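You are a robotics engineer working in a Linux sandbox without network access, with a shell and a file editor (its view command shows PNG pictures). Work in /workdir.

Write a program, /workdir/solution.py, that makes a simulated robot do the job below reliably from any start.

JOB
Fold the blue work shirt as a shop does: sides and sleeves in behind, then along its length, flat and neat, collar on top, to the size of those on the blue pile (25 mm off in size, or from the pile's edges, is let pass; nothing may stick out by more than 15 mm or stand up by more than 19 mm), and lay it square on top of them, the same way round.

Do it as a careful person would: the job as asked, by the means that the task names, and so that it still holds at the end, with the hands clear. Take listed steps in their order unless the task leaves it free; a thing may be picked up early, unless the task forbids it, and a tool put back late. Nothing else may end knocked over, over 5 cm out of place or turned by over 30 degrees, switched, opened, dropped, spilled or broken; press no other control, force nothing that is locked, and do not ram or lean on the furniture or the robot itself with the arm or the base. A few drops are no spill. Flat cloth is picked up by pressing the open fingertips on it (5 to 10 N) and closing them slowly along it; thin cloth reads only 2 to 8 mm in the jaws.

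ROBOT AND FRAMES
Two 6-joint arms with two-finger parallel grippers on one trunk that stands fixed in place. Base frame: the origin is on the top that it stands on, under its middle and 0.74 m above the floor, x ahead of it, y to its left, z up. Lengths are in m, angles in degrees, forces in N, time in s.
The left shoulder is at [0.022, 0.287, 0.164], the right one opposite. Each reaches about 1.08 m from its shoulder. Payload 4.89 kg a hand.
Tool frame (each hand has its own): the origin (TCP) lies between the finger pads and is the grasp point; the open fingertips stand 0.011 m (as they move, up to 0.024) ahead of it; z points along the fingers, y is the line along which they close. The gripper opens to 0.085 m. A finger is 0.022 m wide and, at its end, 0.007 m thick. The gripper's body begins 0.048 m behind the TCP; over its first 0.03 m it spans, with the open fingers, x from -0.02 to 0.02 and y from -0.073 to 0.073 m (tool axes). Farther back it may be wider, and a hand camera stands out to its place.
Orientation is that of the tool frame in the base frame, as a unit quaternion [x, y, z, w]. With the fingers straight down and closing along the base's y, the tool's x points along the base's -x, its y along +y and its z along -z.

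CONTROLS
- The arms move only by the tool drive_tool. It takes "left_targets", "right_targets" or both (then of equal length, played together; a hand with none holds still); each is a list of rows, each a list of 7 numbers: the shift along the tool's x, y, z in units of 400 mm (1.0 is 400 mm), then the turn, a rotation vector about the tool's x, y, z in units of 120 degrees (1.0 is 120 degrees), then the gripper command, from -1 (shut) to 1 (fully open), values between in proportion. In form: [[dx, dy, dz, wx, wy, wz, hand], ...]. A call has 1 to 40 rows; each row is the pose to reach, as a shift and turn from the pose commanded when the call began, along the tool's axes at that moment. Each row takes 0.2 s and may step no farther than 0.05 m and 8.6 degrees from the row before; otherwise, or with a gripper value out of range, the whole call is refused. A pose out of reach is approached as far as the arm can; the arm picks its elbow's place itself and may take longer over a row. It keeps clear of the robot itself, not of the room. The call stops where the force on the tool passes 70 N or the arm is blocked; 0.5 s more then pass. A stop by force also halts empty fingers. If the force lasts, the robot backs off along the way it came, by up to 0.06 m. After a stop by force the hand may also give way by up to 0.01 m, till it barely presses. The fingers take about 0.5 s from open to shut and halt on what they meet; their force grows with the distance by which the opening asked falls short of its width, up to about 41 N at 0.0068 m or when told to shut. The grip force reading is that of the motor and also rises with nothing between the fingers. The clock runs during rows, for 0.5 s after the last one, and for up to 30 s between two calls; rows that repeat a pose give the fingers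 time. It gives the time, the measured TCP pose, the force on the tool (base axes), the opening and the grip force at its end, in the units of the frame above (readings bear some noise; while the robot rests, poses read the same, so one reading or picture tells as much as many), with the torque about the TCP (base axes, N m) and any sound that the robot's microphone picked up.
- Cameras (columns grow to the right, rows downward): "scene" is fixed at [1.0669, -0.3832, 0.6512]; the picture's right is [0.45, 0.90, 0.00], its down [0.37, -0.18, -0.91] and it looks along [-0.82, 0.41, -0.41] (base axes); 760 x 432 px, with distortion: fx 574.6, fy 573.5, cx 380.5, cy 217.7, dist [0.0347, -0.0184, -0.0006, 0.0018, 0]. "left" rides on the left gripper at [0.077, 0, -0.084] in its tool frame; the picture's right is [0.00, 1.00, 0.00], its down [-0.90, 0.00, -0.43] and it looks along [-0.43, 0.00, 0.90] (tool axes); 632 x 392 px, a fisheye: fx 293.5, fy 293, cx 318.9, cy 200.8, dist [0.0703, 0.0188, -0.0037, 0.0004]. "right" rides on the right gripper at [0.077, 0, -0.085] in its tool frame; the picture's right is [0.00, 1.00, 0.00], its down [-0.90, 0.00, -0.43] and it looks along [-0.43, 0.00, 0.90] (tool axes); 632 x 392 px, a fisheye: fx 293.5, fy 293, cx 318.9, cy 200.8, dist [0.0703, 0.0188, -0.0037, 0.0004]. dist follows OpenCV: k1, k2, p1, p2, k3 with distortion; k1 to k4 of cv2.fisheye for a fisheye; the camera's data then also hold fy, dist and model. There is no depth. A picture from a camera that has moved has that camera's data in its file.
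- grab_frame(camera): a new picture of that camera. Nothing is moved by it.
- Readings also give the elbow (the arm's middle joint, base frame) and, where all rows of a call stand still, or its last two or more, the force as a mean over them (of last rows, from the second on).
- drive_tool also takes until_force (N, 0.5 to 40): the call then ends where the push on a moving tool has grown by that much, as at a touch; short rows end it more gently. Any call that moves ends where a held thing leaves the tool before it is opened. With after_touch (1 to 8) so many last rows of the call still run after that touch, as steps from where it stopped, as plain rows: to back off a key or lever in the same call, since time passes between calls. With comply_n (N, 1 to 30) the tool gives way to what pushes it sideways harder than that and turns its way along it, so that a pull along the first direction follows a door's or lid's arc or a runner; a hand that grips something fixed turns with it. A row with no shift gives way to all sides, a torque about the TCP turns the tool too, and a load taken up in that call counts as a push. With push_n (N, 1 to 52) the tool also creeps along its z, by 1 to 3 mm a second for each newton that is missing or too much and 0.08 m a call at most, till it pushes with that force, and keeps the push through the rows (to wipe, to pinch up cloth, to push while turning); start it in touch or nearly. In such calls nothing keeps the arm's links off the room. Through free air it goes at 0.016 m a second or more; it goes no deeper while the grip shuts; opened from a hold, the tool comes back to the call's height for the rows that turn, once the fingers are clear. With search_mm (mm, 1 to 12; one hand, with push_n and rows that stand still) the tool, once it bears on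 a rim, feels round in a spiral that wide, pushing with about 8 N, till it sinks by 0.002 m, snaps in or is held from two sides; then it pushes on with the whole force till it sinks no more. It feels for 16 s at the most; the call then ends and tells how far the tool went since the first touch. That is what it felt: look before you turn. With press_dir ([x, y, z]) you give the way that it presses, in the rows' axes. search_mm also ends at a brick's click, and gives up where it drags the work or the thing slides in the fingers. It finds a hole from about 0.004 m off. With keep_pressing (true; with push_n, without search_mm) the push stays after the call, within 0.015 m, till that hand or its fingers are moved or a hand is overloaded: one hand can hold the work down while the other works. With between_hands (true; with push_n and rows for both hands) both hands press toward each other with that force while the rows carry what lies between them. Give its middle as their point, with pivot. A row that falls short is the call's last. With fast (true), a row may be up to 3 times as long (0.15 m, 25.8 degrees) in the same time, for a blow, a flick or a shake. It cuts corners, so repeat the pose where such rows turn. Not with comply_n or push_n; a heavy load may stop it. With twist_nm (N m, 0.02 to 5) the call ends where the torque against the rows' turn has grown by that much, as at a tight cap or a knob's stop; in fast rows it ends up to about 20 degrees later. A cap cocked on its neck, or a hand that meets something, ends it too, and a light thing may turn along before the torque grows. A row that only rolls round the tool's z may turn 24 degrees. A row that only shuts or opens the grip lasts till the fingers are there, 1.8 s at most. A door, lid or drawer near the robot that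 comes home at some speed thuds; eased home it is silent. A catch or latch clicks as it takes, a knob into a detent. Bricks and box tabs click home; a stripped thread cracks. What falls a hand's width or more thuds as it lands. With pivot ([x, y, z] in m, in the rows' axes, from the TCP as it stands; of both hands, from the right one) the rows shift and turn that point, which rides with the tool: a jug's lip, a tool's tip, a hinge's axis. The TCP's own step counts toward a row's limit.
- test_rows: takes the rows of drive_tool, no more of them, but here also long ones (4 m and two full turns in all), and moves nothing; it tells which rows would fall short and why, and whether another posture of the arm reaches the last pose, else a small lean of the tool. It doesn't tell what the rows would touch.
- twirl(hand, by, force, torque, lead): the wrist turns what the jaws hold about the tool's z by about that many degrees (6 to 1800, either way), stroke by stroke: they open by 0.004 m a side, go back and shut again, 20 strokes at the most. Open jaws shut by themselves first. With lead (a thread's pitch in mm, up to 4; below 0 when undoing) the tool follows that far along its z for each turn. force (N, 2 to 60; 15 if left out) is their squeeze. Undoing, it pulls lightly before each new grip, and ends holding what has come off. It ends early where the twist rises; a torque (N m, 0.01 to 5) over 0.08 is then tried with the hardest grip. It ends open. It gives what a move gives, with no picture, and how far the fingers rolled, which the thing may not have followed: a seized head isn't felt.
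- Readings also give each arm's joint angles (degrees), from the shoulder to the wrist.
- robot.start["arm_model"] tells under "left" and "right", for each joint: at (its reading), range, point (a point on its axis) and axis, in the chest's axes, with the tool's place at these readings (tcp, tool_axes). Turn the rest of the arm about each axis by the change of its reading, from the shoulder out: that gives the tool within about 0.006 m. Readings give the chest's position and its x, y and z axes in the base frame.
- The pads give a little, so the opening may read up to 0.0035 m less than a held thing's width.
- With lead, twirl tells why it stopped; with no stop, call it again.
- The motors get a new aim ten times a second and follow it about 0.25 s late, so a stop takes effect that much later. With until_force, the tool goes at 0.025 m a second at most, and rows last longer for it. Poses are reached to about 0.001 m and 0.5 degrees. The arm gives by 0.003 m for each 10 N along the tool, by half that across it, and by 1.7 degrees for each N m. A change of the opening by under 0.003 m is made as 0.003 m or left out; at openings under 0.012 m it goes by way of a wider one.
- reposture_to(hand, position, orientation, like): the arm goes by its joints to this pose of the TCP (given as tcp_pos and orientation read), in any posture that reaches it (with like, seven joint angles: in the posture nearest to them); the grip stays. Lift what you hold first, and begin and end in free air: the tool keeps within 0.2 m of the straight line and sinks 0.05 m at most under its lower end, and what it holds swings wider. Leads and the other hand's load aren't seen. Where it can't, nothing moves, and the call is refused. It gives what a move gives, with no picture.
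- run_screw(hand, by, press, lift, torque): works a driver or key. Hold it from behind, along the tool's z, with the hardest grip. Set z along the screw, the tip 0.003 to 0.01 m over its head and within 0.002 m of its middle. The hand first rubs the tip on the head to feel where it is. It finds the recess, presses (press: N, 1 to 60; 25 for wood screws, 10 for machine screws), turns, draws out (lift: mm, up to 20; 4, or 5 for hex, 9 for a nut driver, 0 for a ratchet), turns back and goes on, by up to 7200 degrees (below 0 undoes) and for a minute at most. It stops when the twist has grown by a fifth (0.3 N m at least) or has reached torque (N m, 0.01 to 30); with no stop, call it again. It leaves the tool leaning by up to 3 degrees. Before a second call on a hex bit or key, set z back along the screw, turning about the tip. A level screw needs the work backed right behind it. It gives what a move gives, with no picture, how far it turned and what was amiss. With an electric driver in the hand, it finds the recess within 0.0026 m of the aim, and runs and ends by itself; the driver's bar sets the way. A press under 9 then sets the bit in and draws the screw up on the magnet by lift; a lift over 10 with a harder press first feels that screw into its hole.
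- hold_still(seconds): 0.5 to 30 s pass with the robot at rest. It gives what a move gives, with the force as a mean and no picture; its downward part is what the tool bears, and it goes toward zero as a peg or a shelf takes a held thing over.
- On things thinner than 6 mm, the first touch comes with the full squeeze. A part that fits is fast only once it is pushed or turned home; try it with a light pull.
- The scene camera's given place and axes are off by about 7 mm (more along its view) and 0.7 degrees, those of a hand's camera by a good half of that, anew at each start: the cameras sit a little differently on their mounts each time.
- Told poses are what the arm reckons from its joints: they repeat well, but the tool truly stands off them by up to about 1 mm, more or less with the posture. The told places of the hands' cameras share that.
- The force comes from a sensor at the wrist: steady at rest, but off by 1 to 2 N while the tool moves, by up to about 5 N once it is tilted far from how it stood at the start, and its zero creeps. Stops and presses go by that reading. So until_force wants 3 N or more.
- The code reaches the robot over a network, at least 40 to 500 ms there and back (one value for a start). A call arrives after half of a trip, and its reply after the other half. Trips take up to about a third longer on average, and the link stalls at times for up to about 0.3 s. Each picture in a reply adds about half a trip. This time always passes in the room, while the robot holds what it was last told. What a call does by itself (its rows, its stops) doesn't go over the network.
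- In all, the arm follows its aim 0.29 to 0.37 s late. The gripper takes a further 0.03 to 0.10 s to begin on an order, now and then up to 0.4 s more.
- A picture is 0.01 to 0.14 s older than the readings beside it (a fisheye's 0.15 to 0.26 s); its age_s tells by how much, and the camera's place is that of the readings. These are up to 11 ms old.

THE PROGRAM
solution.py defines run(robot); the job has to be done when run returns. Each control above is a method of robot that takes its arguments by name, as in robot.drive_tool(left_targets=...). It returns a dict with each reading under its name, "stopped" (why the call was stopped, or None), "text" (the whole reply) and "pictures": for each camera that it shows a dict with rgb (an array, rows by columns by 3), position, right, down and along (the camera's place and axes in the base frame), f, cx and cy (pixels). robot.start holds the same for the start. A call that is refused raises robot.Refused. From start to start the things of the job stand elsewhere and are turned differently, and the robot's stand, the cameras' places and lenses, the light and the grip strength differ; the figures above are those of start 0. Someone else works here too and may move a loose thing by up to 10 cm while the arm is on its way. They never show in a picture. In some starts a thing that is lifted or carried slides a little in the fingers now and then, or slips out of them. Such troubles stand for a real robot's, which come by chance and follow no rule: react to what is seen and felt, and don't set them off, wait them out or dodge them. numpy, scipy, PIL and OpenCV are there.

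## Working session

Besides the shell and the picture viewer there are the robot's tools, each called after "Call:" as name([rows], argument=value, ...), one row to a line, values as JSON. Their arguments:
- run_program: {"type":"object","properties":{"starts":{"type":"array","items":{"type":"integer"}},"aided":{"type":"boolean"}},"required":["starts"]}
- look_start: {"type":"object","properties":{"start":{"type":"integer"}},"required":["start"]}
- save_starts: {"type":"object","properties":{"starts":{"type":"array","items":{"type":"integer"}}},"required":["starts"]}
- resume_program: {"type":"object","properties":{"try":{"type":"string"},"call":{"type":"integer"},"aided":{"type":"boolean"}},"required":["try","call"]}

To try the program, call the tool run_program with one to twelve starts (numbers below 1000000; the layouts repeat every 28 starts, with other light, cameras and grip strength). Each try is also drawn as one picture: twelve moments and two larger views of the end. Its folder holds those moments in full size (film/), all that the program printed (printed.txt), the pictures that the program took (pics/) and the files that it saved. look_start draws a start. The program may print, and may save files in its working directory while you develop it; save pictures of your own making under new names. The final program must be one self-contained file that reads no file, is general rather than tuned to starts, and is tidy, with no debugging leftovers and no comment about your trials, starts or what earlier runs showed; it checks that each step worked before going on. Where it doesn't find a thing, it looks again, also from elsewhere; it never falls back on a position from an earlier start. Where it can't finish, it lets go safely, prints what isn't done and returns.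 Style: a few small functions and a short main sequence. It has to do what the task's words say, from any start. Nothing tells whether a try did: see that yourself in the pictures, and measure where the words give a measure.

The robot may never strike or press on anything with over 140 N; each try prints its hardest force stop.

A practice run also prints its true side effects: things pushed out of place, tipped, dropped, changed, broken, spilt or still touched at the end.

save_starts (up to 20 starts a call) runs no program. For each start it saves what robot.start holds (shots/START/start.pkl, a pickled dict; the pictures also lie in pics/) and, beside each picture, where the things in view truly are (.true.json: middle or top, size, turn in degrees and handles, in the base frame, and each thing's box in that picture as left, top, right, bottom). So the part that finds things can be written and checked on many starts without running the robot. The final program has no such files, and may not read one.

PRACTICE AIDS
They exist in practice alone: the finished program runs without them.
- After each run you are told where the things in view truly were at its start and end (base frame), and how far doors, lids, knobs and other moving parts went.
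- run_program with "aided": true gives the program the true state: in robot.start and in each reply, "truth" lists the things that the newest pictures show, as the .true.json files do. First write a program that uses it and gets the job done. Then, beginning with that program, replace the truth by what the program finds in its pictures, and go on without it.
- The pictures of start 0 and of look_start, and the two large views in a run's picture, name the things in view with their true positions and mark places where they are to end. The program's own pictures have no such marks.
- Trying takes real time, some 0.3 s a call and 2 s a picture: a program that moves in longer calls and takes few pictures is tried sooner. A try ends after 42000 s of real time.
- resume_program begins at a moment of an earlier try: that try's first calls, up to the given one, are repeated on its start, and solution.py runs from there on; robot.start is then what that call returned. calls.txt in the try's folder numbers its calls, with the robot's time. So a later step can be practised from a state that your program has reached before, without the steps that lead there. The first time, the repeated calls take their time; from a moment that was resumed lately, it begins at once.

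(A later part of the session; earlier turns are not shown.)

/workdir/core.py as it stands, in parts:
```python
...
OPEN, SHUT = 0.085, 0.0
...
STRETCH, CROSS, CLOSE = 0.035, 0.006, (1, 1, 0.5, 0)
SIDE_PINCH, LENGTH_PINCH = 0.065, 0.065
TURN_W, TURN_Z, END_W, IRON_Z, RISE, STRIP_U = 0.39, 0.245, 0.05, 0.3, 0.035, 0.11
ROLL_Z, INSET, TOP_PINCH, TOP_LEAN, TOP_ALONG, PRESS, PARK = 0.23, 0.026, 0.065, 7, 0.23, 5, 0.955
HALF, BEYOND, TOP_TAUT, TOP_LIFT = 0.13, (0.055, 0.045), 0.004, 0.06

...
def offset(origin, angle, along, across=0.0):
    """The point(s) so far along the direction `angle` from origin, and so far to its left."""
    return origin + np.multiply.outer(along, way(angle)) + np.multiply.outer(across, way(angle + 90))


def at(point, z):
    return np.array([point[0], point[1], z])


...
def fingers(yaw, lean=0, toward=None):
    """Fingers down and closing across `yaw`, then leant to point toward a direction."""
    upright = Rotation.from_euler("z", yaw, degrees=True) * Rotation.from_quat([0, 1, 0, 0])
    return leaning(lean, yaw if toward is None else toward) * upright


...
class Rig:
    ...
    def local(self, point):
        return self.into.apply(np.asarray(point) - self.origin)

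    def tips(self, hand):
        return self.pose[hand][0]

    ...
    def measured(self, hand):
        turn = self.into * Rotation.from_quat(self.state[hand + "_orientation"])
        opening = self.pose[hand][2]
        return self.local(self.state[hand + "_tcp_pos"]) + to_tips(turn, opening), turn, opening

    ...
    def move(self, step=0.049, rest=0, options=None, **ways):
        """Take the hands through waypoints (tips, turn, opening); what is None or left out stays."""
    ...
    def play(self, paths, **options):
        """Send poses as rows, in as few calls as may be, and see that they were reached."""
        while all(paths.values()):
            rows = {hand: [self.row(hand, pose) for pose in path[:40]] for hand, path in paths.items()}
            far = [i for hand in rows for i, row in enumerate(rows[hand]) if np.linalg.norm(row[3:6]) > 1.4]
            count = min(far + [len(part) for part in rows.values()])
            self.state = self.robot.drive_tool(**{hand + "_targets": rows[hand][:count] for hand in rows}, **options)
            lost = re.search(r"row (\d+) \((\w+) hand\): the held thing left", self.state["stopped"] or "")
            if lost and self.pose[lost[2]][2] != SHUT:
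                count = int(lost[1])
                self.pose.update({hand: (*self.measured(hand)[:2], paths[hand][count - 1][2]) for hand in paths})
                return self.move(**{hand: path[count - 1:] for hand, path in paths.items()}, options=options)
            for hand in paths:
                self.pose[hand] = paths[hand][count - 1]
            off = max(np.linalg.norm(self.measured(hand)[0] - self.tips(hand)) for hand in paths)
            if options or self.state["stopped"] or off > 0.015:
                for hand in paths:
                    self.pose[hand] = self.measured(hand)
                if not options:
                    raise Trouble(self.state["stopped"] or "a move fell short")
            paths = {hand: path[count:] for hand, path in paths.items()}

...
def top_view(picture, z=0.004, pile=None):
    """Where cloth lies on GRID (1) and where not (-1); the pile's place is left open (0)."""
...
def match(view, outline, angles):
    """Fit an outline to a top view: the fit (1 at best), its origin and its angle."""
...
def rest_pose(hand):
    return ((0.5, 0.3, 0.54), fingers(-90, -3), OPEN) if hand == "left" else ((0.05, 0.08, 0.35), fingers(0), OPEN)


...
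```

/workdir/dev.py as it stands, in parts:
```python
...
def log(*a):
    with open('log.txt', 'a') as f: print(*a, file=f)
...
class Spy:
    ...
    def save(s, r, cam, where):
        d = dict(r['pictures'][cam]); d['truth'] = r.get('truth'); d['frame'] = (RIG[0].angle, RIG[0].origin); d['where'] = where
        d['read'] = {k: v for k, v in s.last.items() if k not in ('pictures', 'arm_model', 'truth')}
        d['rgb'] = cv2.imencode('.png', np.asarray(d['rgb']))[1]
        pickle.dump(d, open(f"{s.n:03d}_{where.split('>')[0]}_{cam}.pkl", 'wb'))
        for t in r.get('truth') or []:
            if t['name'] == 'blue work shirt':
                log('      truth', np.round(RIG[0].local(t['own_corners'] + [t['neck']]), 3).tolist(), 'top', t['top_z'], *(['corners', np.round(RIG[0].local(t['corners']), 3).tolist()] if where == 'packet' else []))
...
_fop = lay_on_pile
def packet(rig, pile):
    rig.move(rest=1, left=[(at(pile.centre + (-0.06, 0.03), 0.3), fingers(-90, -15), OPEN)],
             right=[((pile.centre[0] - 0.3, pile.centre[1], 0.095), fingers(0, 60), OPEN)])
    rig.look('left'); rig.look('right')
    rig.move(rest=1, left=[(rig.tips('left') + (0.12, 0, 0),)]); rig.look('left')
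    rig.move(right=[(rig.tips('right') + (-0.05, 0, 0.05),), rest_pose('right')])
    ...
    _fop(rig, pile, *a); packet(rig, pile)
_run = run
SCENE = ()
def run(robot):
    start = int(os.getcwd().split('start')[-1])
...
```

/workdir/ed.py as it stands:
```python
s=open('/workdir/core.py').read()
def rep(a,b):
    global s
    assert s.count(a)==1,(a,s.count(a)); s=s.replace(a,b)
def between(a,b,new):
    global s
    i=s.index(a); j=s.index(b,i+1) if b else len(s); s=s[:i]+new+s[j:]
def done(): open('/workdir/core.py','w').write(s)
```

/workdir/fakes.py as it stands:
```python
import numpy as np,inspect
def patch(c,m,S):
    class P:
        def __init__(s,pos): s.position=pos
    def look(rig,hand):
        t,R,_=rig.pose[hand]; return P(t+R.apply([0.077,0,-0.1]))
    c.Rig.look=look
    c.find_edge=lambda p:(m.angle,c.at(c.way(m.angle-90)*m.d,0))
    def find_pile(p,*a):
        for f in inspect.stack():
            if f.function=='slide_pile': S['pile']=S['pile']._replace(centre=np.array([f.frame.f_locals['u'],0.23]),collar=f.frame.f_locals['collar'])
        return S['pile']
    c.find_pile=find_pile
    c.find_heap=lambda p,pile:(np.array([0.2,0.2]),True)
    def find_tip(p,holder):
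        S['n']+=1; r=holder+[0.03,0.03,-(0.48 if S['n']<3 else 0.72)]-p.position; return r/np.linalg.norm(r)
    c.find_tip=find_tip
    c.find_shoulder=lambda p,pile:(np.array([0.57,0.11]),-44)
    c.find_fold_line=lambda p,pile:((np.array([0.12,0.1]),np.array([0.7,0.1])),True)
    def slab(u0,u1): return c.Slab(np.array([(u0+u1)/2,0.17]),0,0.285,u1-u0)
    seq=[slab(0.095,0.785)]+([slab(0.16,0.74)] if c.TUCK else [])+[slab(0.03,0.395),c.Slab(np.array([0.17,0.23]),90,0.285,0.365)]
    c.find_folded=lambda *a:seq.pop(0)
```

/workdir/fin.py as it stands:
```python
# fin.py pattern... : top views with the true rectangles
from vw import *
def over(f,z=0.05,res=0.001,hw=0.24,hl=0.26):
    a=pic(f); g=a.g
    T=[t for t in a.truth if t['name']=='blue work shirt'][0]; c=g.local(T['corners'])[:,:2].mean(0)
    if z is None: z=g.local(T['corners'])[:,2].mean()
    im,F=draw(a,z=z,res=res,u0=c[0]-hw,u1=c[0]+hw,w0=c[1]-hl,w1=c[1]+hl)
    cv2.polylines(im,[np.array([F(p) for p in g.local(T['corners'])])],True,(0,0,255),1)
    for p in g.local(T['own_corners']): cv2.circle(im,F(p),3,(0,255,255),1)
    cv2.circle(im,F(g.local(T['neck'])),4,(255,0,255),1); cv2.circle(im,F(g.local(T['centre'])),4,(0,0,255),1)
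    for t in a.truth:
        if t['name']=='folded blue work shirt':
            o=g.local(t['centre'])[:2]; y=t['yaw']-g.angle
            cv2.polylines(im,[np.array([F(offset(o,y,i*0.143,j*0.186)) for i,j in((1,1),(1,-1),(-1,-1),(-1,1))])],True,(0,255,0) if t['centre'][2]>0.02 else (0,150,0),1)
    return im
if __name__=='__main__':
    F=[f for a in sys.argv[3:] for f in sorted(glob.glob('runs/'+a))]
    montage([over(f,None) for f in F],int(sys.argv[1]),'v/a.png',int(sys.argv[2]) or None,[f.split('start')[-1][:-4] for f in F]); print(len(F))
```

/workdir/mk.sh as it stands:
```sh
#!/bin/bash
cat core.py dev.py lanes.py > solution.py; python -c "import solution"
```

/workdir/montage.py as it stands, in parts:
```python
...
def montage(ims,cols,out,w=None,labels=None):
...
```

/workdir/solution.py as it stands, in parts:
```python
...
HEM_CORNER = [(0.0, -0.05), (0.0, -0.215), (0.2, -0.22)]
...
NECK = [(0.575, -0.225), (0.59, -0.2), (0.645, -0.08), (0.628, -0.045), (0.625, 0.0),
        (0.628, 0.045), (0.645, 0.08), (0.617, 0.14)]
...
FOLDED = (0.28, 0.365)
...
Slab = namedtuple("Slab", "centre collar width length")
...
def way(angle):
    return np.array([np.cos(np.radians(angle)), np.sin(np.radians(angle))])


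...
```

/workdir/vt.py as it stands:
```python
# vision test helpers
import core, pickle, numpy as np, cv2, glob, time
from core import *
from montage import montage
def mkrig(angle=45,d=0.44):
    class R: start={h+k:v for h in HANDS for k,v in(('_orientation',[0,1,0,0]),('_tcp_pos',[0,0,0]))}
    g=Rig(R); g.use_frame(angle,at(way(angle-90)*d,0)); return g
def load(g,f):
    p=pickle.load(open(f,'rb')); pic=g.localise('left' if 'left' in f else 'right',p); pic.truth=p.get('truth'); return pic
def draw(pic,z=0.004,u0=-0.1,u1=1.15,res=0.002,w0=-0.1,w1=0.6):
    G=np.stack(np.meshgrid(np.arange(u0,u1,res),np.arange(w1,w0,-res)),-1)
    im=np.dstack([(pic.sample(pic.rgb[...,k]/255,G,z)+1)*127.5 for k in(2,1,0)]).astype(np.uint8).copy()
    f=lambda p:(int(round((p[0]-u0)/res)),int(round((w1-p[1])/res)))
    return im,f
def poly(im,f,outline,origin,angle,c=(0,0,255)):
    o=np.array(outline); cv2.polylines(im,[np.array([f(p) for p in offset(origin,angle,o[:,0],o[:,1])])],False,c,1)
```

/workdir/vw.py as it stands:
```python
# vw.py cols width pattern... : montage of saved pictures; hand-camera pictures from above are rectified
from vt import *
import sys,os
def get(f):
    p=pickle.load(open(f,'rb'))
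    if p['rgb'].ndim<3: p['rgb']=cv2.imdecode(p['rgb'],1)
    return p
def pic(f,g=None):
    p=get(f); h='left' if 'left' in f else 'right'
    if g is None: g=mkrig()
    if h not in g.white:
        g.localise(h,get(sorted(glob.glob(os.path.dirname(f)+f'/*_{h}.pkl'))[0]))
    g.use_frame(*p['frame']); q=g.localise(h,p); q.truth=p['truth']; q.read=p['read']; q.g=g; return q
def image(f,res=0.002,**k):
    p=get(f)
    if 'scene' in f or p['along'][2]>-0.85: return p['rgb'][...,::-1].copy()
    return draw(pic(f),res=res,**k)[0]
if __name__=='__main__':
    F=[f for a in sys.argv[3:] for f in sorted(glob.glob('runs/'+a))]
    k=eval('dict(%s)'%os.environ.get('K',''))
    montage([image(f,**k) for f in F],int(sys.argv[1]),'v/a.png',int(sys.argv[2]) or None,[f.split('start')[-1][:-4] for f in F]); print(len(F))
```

```bash
cd /workdir && cat > e.py <<'E'
from ed import *
rep("0.13, (0.055, 0.045), 0.004","0.13, (0.022, 0.012), 0.004")
between('''            lost = re.search''','''            for hand in paths:
                self.pose[hand] = paths[hand][count - 1]''','''            lost = re.search(r"row (\\d+) .* the held thing left", self.state["stopped"] or "")
            if lost:
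                rest = {hand: path[int(lost[1]) - 1:] for hand, path in paths.items()}
                for hand in rest:
                    self.pose[hand] = *self.pose[hand][:2], rest[hand][0][2]
                    self.pose[hand] = self.measured(hand)
                return self.move(options=options, **rest)
''')
done()
s=open('dev.py').read()
i=s.index('def packet'); j=s.index('_run = run')
s=s[:i]+'''def packet(rig, pile, top):
    def shot(note):
        log('  --', note); q = rig.robot.r.grab_frame(camera='scene'); rig.robot.n += 1; rig.robot.save(q, 'scene', 'packet')
    rig.move(rest=1, left=[(at(pile.centre + (0, -0.03), 0.42), fingers(-90, -15), OPEN)]); rig.look('left')
    for along, across in PATS:
        p = offset(pile.centre, pile.collar, along, across)
        rig.move(step=[0.049, 0.02], rest=1, left=[(at(p, top + 0.07), fingers(0), 0.04), (at(p, top + 0.012),)]); shot(f'pressed {along} {across}')
        rig.move(rest=2, left=[(at(p, top + 0.07),)]); shot('up')
    if SIDEVIEW:
        u = min(pile.centre[0] - 0.3, 0.2)
        rig.move(rest=1, right=[((u, pile.centre[1], 0.2), fingers(0, 60), OPEN), ((u, pile.centre[1], 0.095),)]); rig.look('right')
        rig.move(right=[(rig.tips('right') + (-0.03, 0, 0.08),), rest_pose('right')])
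def lay_on_pile(rig, pile, pk, top):
    _fop(rig, pile, pk, top)
    try: packet(rig, pile, top)
    except Trouble as e: log('hook', e)
'''+s[j:]
s=s.replace("SCENE = ()\n","SCENE = PATS = ()\nSIDEVIEW = True\n")
open('dev.py','w').write(s)
s=open('fakes.py').read()
s=s.replace("+([slab(0.16,0.74)] if c.TUCK else [])","").replace("np.array([0.17,0.23])","np.array([0.19,0.23])")
open('fakes.py','w').write(s)
E
python e.py
cat > lanes.py <<'E'
P4 = [(-0.165, 0.11), (-0.165, -0.11), (0.03, -0.11), (0.03, 0.11)]
COMMON = dict(SCENE=(), PATS=P4)
LANES = {
    168: dict(),
    169: dict(HALF=0.125, TURN_Z=0.235, PATS=P4[::-1]),
    174: dict(CROSS=0.0, TOP_TAUT=0.002),
    176: dict(TOP_ALONG=0.215, TOP_LIFT=0.045, PATS=P4[::-1]),
    178: dict(TOP_PINCH=0.055, INSET=0.022, LENGTH_PINCH=0.055, BEYOND=(0.017, 0.007)),
    179: dict(TOP_LIFT=0.08, CROSS=0.003, PATS=P4[::-1]),
}
E
./mk.sh && python mock.py 6 11
```

```text
NEAR fold:652>spread:550>lay_out:556>carry:400 {'pole right': (0.015, 21)} of 22
NEAR fold:652>spread:550>lay_out:557>release:395 {'pole right': (0.018, 3)} of 21
NEAR fold:654>fold_length:601>follow:577 {'pole left': (0.014, 30)} of 31
NEAR fold:654>fold_length:602>release:395 {'pole left': (0.016, 1)} of 21
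start 6 calls 58 time 198 {'survey': 4, 'seek': 2, 'fold>slide_pile': 30, 'fold>take_diagonal': 31, 'fold>spread': 33, 'fold>fold_sides': 25, 'fold>folded': 5, 'fold>fold_length': 19, 'fold>turn_packet': 14, 'fold>feel_top': 8, 'fold>lay_on_pile': 17, 'slide_pile': 7, 'slide_pile>seek': 3}
start 11 calls 58 time 199 {'survey': 4, 'seek': 2, 'fold>slide_pile': 30, 'fold>take_diagonal': 31, 'fold>spread': 33, 'fold>fold_sides': 25, 'fold>folded': 5, 'fold>fold_length': 19, 'fold>turn_packet': 14, 'fold>feel_top': 8, 'fold>lay_on_pile': 17, 'slide_pile': 7, 'slide_pile>seek': 3}
```

Call:
run_program(starts=[168,169,174,176,178,179], aided=true)

```text
start 168: the program ran to its end; ended at 256 s after 98 calls; force stops 0; side effects: none; picture: runs/020_start168/film.png
truly, at the start (base frame, m): blue work shirt middle [0.219, 0.003, 0.045], its own corners (two of the hem, then the upper outer ends) [[0.213, -0.007, 0.055], [0.303, -0.017, 0.001], [0.234, -0.018, 0.001], [0.263, 0.121, 0.001]], the middle of its top edge [0.237, 0.037, 0.004], 13% lying open; folded blue work shirt middle [0.539, 0.302, 0.029], turned 58.0 degrees; folded blue work shirt middle [0.537, 0.306, 0.009], turned 55.0 degrees
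truly, at the end (base frame, m): blue work shirt middle [0.547, 0.285, 0.052], its own corners (two of the hem, then the upper outer ends) [[0.421, 0.275, 0.041], [0.546, 0.371, 0.043], [0.456, 0.292, 0.063], [0.513, 0.367, 0.054]], the middle of its top edge [0.382, 0.399, 0.041], 30% lying open

start 169: the program ran to its end; ended at 250 s after 95 calls; force stops 0; side effects: none; picture: runs/020_start169/film.png
truly, at the start (base frame, m): blue work shirt middle [0.283, -0.019, 0.045], its own corners (two of the hem, then the upper outer ends) [[0.275, -0.028, 0.055], [0.361, -0.056, 0.002], [0.294, -0.044, 0.001], [0.35, 0.087, 0.001]], the middle of its top edge [0.307, 0.011, 0.004], 13% lying open; folded blue work shirt middle [0.622, 0.302, 0.029], turned 55.0 degrees; folded blue work shirt middle [0.618, 0.304, 0.009], turned 53.0 degrees
truly, at the end (base frame, m): blue work shirt middle [0.641, 0.256, 0.051], its own corners (two of the hem, then the upper outer ends) [[0.537, 0.185, 0.002], [0.634, 0.235, 0.067], [0.557, 0.266, 0.054], [0.573, 0.265, 0.04]], the middle of its top edge [0.488, 0.386, 0.041], 30% lying open

start 174: the program ran to its end; ended at 110 s after 42 calls; force stops 0; side effects: shirt pile was pushed out of place; picture: runs/020_start174/film.png
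truly, at the start (base frame, m): blue work shirt middle [0.365, 0.058, 0.045], its own corners (two of the hem, then the upper outer ends) [[0.362, 0.046, 0.055], [0.452, 0.054, 0.001], [0.385, 0.039, 0.001], [0.385, 0.182, 0.001]], the middle of its top edge [0.376, 0.095, 0.004], 13% lying open; folded blue work shirt middle [0.667, 0.428, 0.029], turned 47.0 degrees; folded blue work shirt middle [0.667, 0.437, 0.009], turned 44.0 degrees
truly, at the end (base frame, m): blue work shirt middle [0.406, 0.22, 0.005], its own corners (two of the hem, then the upper outer ends) [[0.02, 0.095, 0.052], [0.295, 0.002, 0.002], [0.729, 0.139, -0.053], [0.495, 0.36, 0.01]], the middle of its top edge [0.596, 0.45, 0.002], 71% lying open
Not done: the flat shirt was not found

start 176: the program ran to its end; ended at 271 s after 101 calls; force stops 0; side effects: none; picture: runs/020_start176/film.png
truly, at the start (base frame, m): blue work shirt middle [0.306, -0.031, 0.045], its own corners (two of the hem, then the upper outer ends) [[0.299, -0.041, 0.055], [0.389, -0.057, 0.002], [0.32, -0.054, 0.001], [0.359, 0.083, 0.001]], the middle of its top edge [0.327, 0.002, 0.004], 13% lying open; folded blue work shirt middle [0.673, 0.339, 0.029], turned 44.0 degrees; folded blue work shirt middle [0.677, 0.35, 0.009], turned 41.0 degrees
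truly, at the end (base frame, m): blue work shirt middle [0.656, 0.275, 0.047], its own corners (two of the hem, then the upper outer ends) [[0.579, 0.292, 0.041], [0.63, 0.334, 0.041], [0.576, 0.337, 0.052], [0.598, 0.32, 0.062]], the middle of its top edge [0.531, 0.425, 0.041], 30% lying open

start 178: the program ran to its end; ended at 241 s after 92 calls; force stops 0; side effects: none; picture: runs/020_start178/film.png
truly, at the start (base frame, m): blue work shirt middle [0.251, -0.076, 0.045], its own corners (two of the hem, then the upper outer ends) [[0.241, -0.083, 0.055], [0.317, -0.132, 0.002], [0.255, -0.102, 0.001], [0.343, 0.009, 0.001]], the middle of its top edge [0.282, -0.054, 0.004], 13% lying open; folded blue work shirt middle [0.505, 0.28, 0.029], turned 39.0 degrees; folded blue work shirt middle [0.512, 0.292, 0.009], turned 36.0 degrees
truly, at the end (base frame, m): blue work shirt middle [0.518, 0.205, 0.049], its own corners (two of the hem, then the upper outer ends) [[0.436, 0.131, 0.009], [0.464, 0.153, 0.042], [0.431, 0.249, 0.04], [0.405, 0.172, 0.036]], the middle of its top edge [0.4, 0.374, 0.041], 32% lying open; folded blue work shirt middle [0.504, 0.283, 0.029], turned 46.0 degrees; folded blue work shirt middle [0.499, 0.285, 0.009], turned 40.0 degrees

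start 179: the program ran to its end; ended at 143 s after 52 calls; force stops 0; side effects: shirt pile was pushed out of place; picture: runs/020_start179/film.png
truly, at the start (base frame, m): blue work shirt middle [0.354, -0.043, 0.045], its own corners (two of the hem, then the upper outer ends) [[0.345, -0.051, 0.055], [0.426, -0.092, 0.002], [0.361, -0.069, 0.001], [0.436, 0.052, 0.001]], the middle of its top edge [0.383, -0.018, 0.004], 13% lying open; folded blue work shirt middle [0.726, 0.349, 0.029], turned 53.0 degrees; folded blue work shirt middle [0.722, 0.352, 0.009], turned 50.0 degrees
truly, at the end (base frame, m): blue work shirt middle [0.483, 0.145, 0.003], its own corners (two of the hem, then the upper outer ends) [[0.081, 0.04, 0.033], [0.337, -0.097, 0.002], [0.802, 0.068, -0.079], [0.553, 0.305, 0.01]], the middle of its top edge [0.686, 0.364, 0.002], 75% lying open
Not done: the flat shirt was not found
```

```bash
cd /workdir; for r in 168 169 174 176 178 179; do echo == $r; grep -A1 -h "find_fol\|find_sh\|take_tip \|-- \|packet False\|look left folded" runs/020_start$r/log.txt | grep -v "^--$\|^[0-9]* .* wall\|look left" | sed 's/np.float64//g; s/truth.*top/top/; s/corners.*//' | cut -c1-150 | tr '\n' ';' | sed 's/  */ /g'; echo; grep -h "lay_on_pile>grasp>pinch\|fold_length>grasp>pinch" runs/020_start$r/log.txt | grep -o "w0\.0[01][0-9]*" | tr '\n' ' '; echo; done; python fin.py 4 0 '020_start1[67][869]/*folded_left*' '020_start1[67][869]/*packet_left*' >/dev/null; ls runs/020_start168/*.pkl
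```

```text
== 168
 top 1.03; top 1.03; take_tip 0.474028842828558;22 look right take_diagonal>take_tip False; top 1.033;24 look right take_diagonal>take_tip False; top 1.033; take_tip 0.7183296044910104; find_shoulder (array([0.587, 0.117]), -44); find_fold_line ((array([0.129, 0.112]), array([0.72 , 0.157])), np.True_); top 0.025; find_folded Slab(centre=array([0.448, 0.165]), collar=(-0.1555228575154983), width=(0.2780706533331947), length=(0.6809160597568948)); top 0.041; find_folded Slab(centre=array([0.202, 0.165]), collar=(-0.9694956520563676), width=(0.29385403411317346), length=(0.3738803516485767)); top 0.04; find_folded Slab(centre=array([0.175, 0.232]), collar=(90.8060258089619), width=(0.28978618930928), length=(0.3761023483353252)); top 0.086 ; -- pressed -0.165 0.11; top 0.086 ; -- up; top 0.086 ; -- pressed -0.165 -0.11; top 0.085 ; -- up; top 0.086 ; -- pressed 0.03 -0.11; top 0.083 ; -- up; top 0.083 ; -- pressed 0.03 0.11; top 0.076 ; -- up; top 0.076 ;91 look right packet False; top 0.076 ;
w0.0075 w0.0064 w0.014 w0.0104 
== 169
 top 1.028; top 1.028; take_tip 0.49823868992162973;22 look right take_diagonal>take_tip False; top 1.024;24 look right take_diagonal>take_tip False; top 1.023; take_tip 0.747092115387857; find_shoulder (array([0.503, 0.179]), -59); find_fold_line ((array([0.143, 0.125]), array([0.728, 0.153])), np.True_); top 0.023; find_folded Slab(centre=array([0.44 , 0.168]), collar=(-0.5251470598732106), width=(0.27345596935789324), length=(0.6780265142534088)); top 0.041; find_folded Slab(centre=array([0.213, 0.171]), collar=(0.40982343032786633), width=(0.29090672346056173), length=(0.3613855687702978)); top 0.041; find_folded Slab(centre=array([0.2 , 0.211]), collar=(86.77259570752472), width=(0.28902375029672206), length=(0.36812186030311467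)); top 0.097 ; -- pressed 0.03 0.11; top 0.097 ; -- up; top 0.097 ; -- pressed 0.03 -0.11; top 0.098 ; -- up; top 0.098 ; -- pressed -0.165 -0.11; top 0.097 ; -- up; top 0.097 ; -- pressed -0.165 0.11; top 0.095 ; -- up; top 0.096 ;91 look right packet False; top 0.096 ;
w0.0081 w0.0075 w0.0075 w0.0068 
== 174
 top 1.019; top 1.019; take_tip 0.5162591641866593;21 look right take_diagonal>take_tip False; top 1.026;23 look right take_diagonal>take_tip False; top 1.026; take_tip 0.7219476918720095; find_shoulder (array([0.574, 0.121]), -50); find_fold_line None; find_fold_line None; find_fold_line None;

== 176
 top 1.03; top 1.029; take_tip 0.5762875083239328;21 look right take_diagonal>take_tip False; top 1.025;23 look right take_diagonal>take_tip False; top 1.025; take_tip 0.7118592926738483; find_shoulder (array([0.544, 0.075]), -50); find_fold_line None; find_fold_line None; find_fold_line ((array([0.15 , 0.204]), array([0.712, 0.161])), np.True_); top 0.036; find_folded Slab(centre=array([0.423, 0.176]), collar=(-0.6613217082959859), width=(0.2702370546367), length=(0.6674791791353738)); top 0.052; find_folded Slab(centre=array([0.211, 0.186]), collar=(0.08528012876158853), width=(0.29699520575901345), length=(0.3568567163782918)); top 0.051; find_folded Slab(centre=array([0.195, 0.201]), collar=(88.14008661320415), width=(0.29995929844654334), length=(0.35132190096009963)); top 0.076 ; -- pressed 0.03 0.11; top 0.074 ; -- up; top 0.074 ; -- pressed 0.03 -0.11; top 0.074 ; -- up; top 0.074 ; -- pressed -0.165 -0.11; top 0.074 ; -- up; top 0.074 ; -- pressed -0.165 0.11; top 0.074 ; -- up; top 0.074 ;94 look right packet False; top 0.074 ;
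w0.008 w0.0038 w0.0077 w0.0084 
== 178
 top 1.036; top 1.036; take_tip 0.4808314378034584;22 look right take_diagonal>take_tip False; top 1.026;24 look right take_diagonal>take_tip False; top 1.026; take_tip 0.7109757554091296; find_shoulder (array([0.522, 0.044]), -53); find_fold_line ((array([0.123, 0.169]), array([0.707, 0.145])), np.True_); top 0.024; find_folded Slab(centre=array([0.442, 0.174]), collar=(-0.9884949776884697), width=(0.27750711047861176), length=(0.6802258393964923)); top 0.041; find_folded Slab(centre=array([0.207, 0.178]), collar=(0.20619424604739658), width=(0.30289007508349153), length=(0.36622435187053853)); top 0.045; find_folded Slab(centre=array([0.2 , 0.236]), collar=(83.41843367744325), width=(0.30146143426952815), length=(0.36909010832298095)); top 0.083 ; -- pressed -0.165 0.11; top 0.084 ; -- up; top 0.083 ; -- pressed -0.165 -0.11; top 0.083 ; -- up; top 0.083 ; -- pressed 0.03 -0.11; top 0.083 ; -- up; top 0.083 ; -- pressed 0.03 0.11; top 0.083 ; -- up; top 0.083 ;91 look right packet False; top 0.083 ;
w0.0068 w0.0068 w0.006 w0.0075 
== 179
 top 1.03; top 1.03; take_tip 0.5768857269778651;21 look right take_diagonal>take_tip False; top 1.028;23 look right take_diagonal>take_tip False; top 1.027; take_tip 0.6446410461380621; top 1.025; top 1.025; take_tip 0.6858716247961699;31 look right take_diagonal>take_tip False; top 1.021;33 look right take_diagonal>take_tip False; top 1.021; take_tip 0.7482236909083086; find_shoulder (array([0.525, 0.05 ]), -53); find_fold_line None; find_fold_line None; find_fold_line None;

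runs/020_start168/002_survey_left.pkl
runs/020_start168/003_survey_right.pkl
runs/020_start168/006_seek_left.pkl
runs/020_start168/010_slide_pile_left.pkl
runs/020_start168/012_take_diagonal_left.pkl
runs/020_start168/017_take_diagonal_left.pkl
runs/020_start168/019_take_diagonal_left.pkl
runs/020_start168/022_take_diagonal_right.pkl
runs/020_start168/024_take_diagonal_right.pkl
runs/020_start168/029_spread_left.pkl
runs/020_start168/037_fold_sides_left.pkl
runs/020_start168/046_folded_left.pkl
runs/020_start168/053_folded_left.pkl
runs/020_start168/059_folded_left.pkl
runs/020_start168/063_slide_pile_left.pkl
runs/020_start168/073_packet_left.pkl
runs/020_start168/075_packet_scene.pkl
runs/020_start168/077_packet_scene.pkl
runs/020_start168/079_packet_scene.pkl
runs/020_start168/081_packet_scene.pkl
runs/020_start168/083_packet_scene.pkl
runs/020_start168/085_packet_scene.pkl
runs/020_start168/087_packet_scene.pkl
runs/020_start168/089_packet_scene.pkl
runs/020_start168/091_packet_right.pkl
runs/020_start168/095_slide_pile_left.pkl
runs/020_start168/098_slide_pile_left.pkl
```

```bash
cd /workdir && python - <<'E'
from fin import *
F=[]
for r in (168,169,176,178):
    A=sorted(glob.glob(f'runs/020_start{r}/*folded_left.pkl')); F+=[A[1],A[2],sorted(glob.glob(f'runs/020_start{r}/*packet_left.pkl'))[0],sorted(glob.glob(f'runs/020_start{r}/*slide_pile_left.pkl'))[-1],sorted(glob.glob(f'runs/020_start{r}/*packet_right.pkl'))[0]]
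ims=[over(f,None,0.0013) if 'left' in f else cv2.resize(image(f)[60:330,100:530],(430,400)) for f in F]
montage([cv2.resize(i,(370,400)) for i in ims],5,'v/a.png',None,[f.split('start')[-1][:-4] for f in F])
E
cp v/a.png v/b.png; K="u0=-0.1,u1=1.0,res=0.0024" python vw.py 4 0 '020_start*/*spread_left*' '020_start*/*fold_sides_left*' '020_start1[67][689]/04?_folded_left*' '020_start176/05[0-1]_folded_left*'
```

```text
22
```

View /workdir/v/b.png

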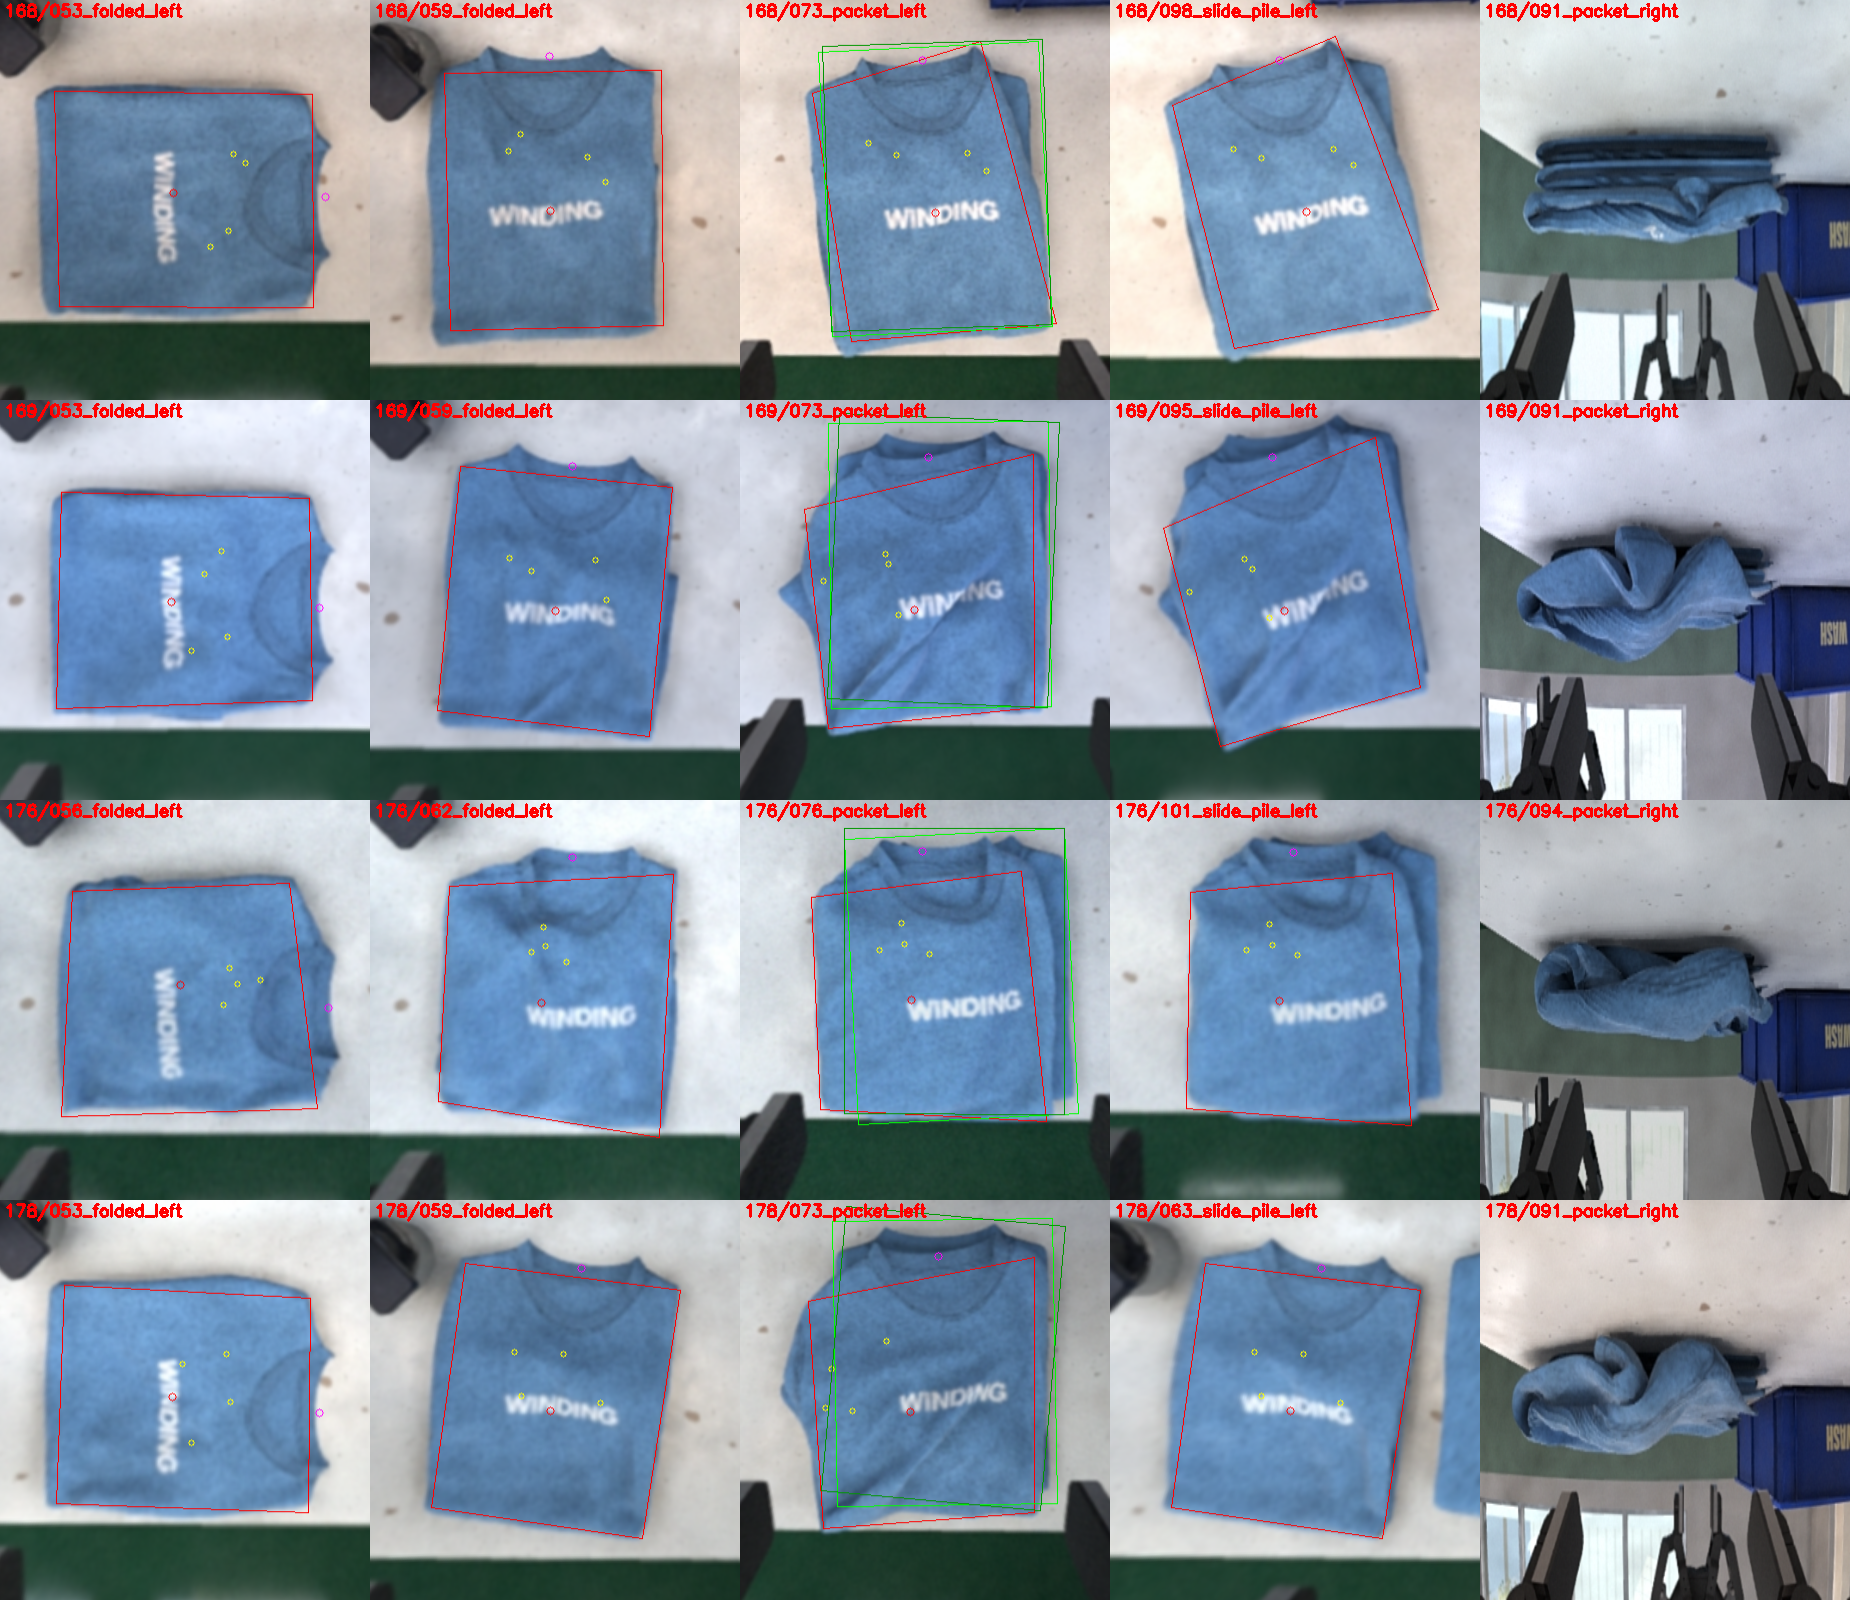

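View /workdir/v/a.png

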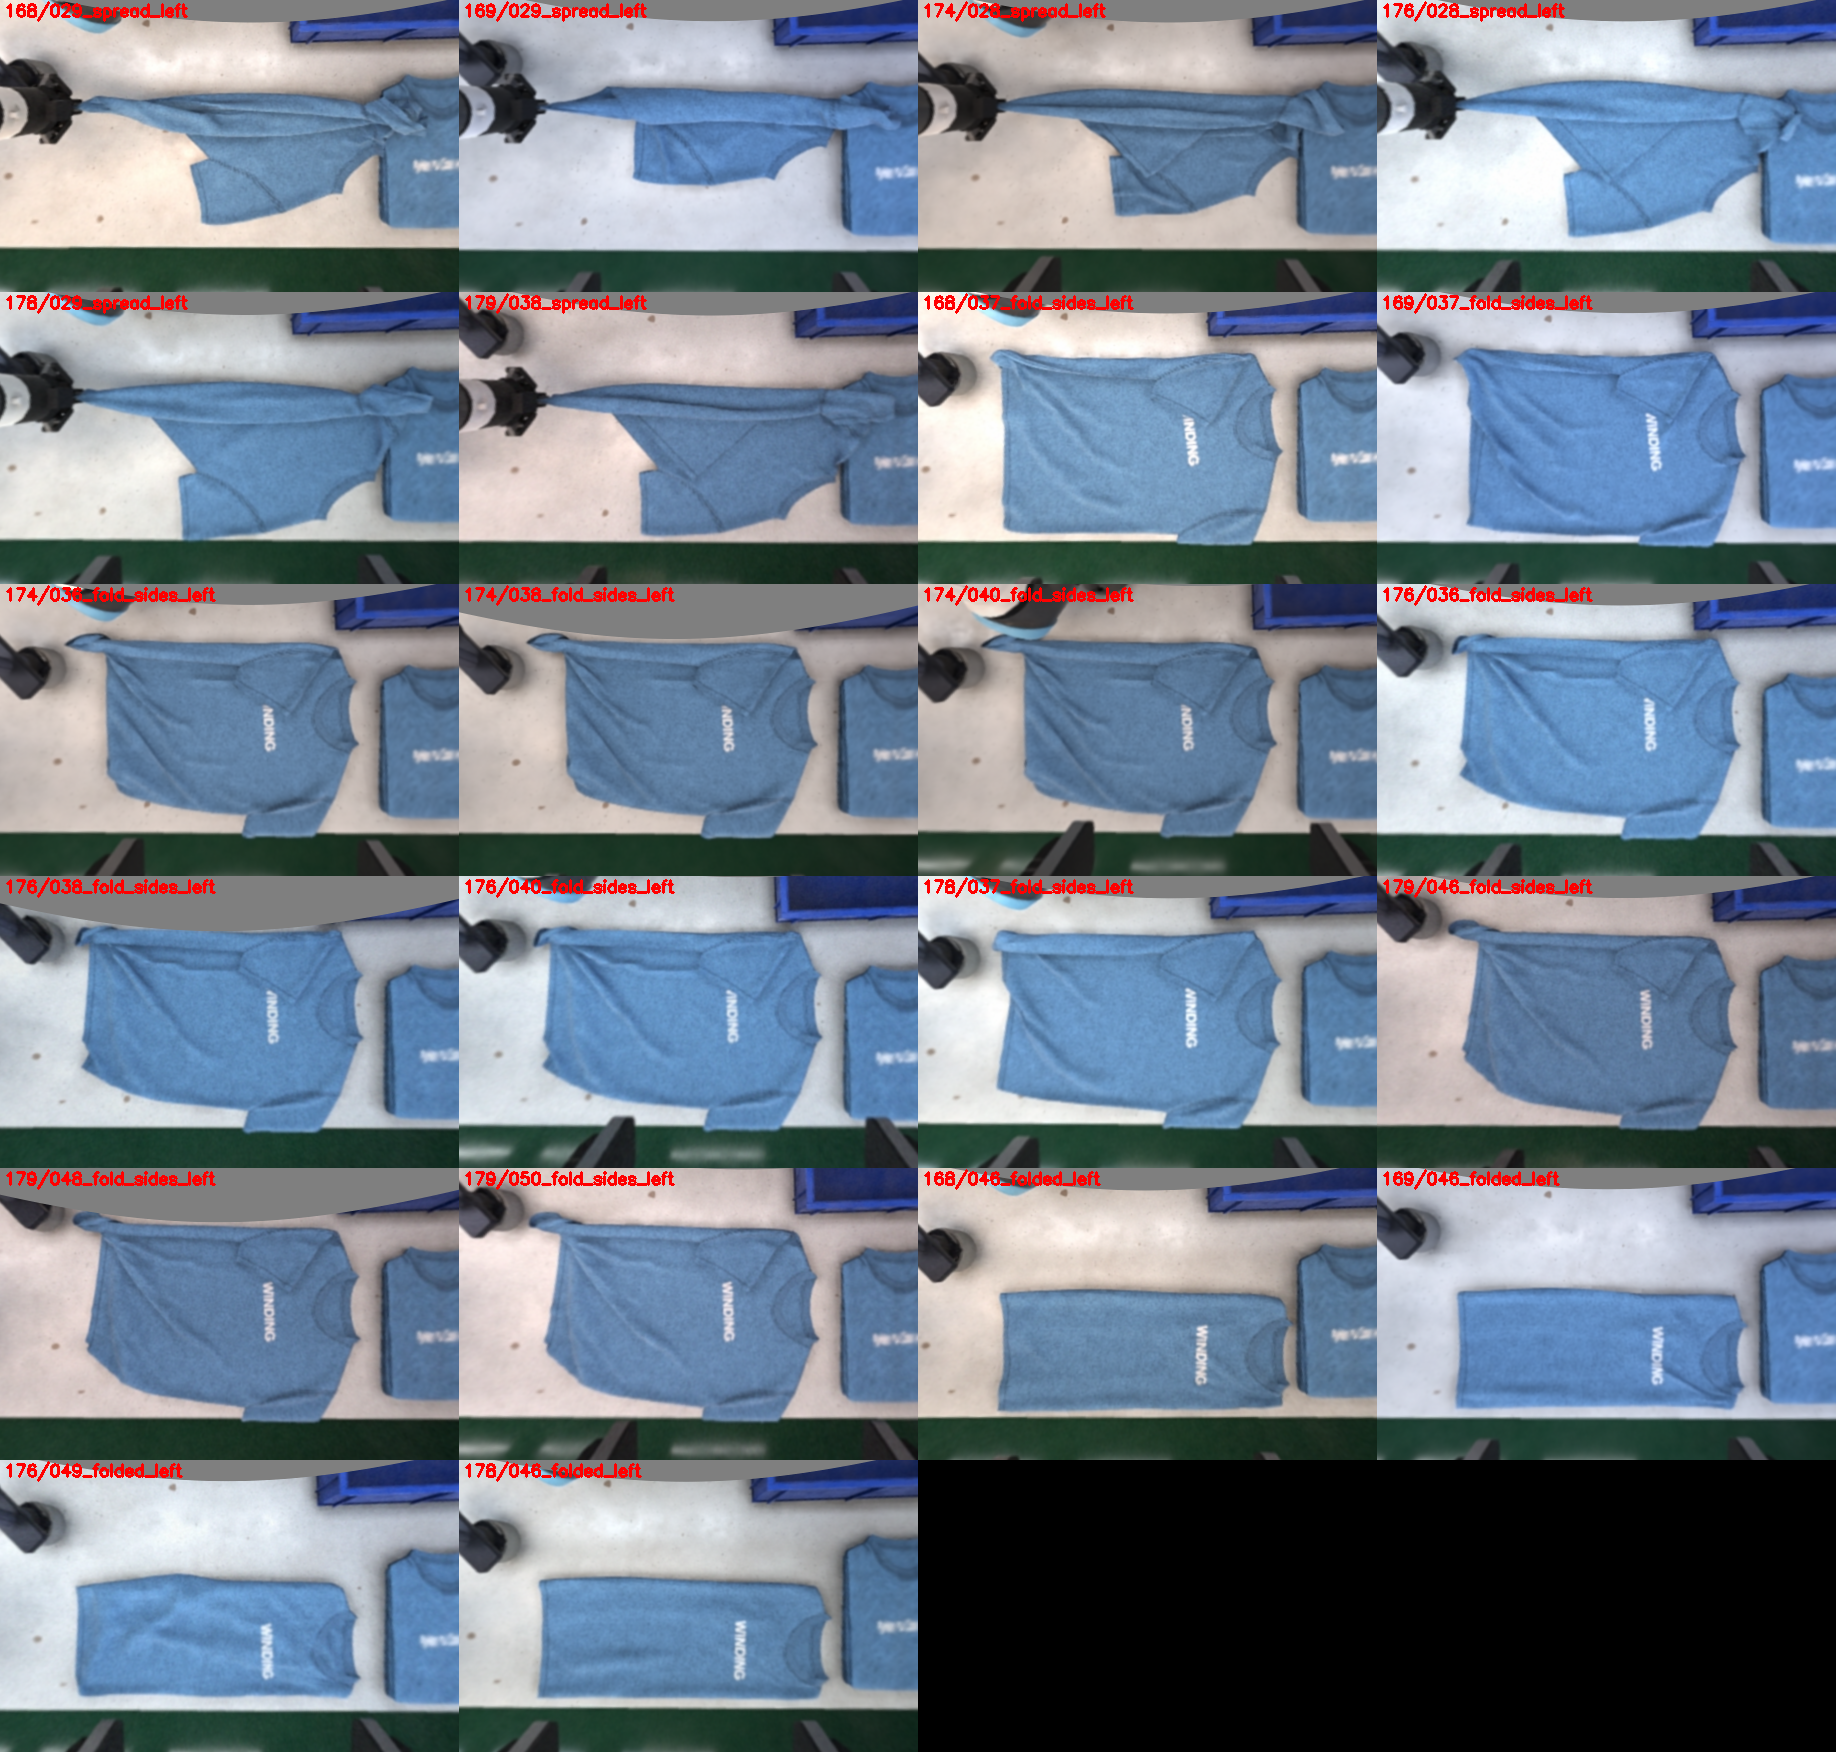

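```bash
cd /workdir && cat > s1.py <<'E'
from vw import *
pile=Slab(np.array([0.955,0.23]),90,*FOLDED)
import re
def parked(f):
    P=[l for l in open(os.path.dirname(f)+'/log.txt') if 'find_pile' in l]
    for l in P[::-1]:
        m=re.search(r'\[\s*([\d.]+)\s*,\s*([\d.]+)\s*\].*?(\d+\.\d+)',l)
        if m and float(m[1])>0.85: return Slab(np.array([float(m[1]),float(m[2])]),float(re.findall(r'\((\d+\.\d+)\)',l)[0]) if 'float64' in l else 90,*FOLDED)
    return pile
if __name__=='__main__':
  for f in sorted(glob.glob('runs/01[89]*/*fold_sides_left.pkl')+glob.glob('runs/020*/*fold_sides_left.pkl')):
    p=pic(f); view=top_view(p,pile=parked(f))
    hf,*hem=match(view,HEM_CORNER,range(-21,22,3)); nf,*neck=match(view,NECK,range(-21,22,3))
    c=offset(*hem,0,-0.215)-neck[0]
    T=[t for t in p.truth if t['name']=='blue work shirt'][0]; o=p.g.local(T['own_corners'])[:,:2]
    e=np.linalg.norm(o[:2]-offset(*hem,0,-0.215),axis=1).min()
    print(f[5:22],'hem %.2f %3d neck %.2f %3d  corner in neck frame %.3f %.3f  true err %.3f'%(hf,hem[1],nf,neck[1],c@way(neck[1]),c@way(neck[1]+90),e))
E
time python s1.py
```

```text
018_start113/037_ hem 0.87   3 neck 0.41   0  corner in neck frame -0.012 -0.188  true err 0.016Traceback (most recent call last):
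  File "/workdir/s1.py", line 12, in <module>
    p=pic(f); view=top_view(p,pile=parked(f))
                                   ~~~~~~^^^
  File "/workdir/s1.py", line 8, in parked
    if m and float(m[1])>0.85: return Slab(np.array([float(m[1]),float(m[2])]),float(re.findall(r'\((\d+\.\d+)\)',l)[0]) if 'float64' in l else 90,*FOLDED)
                                                                                     ~~~~~~~~~~~~~~~~~~~~~~~~~~~~~~~^^^
IndexError: list index out of range

real	0m1.005s
user	0m1.077s
sys	0m0.080s
```

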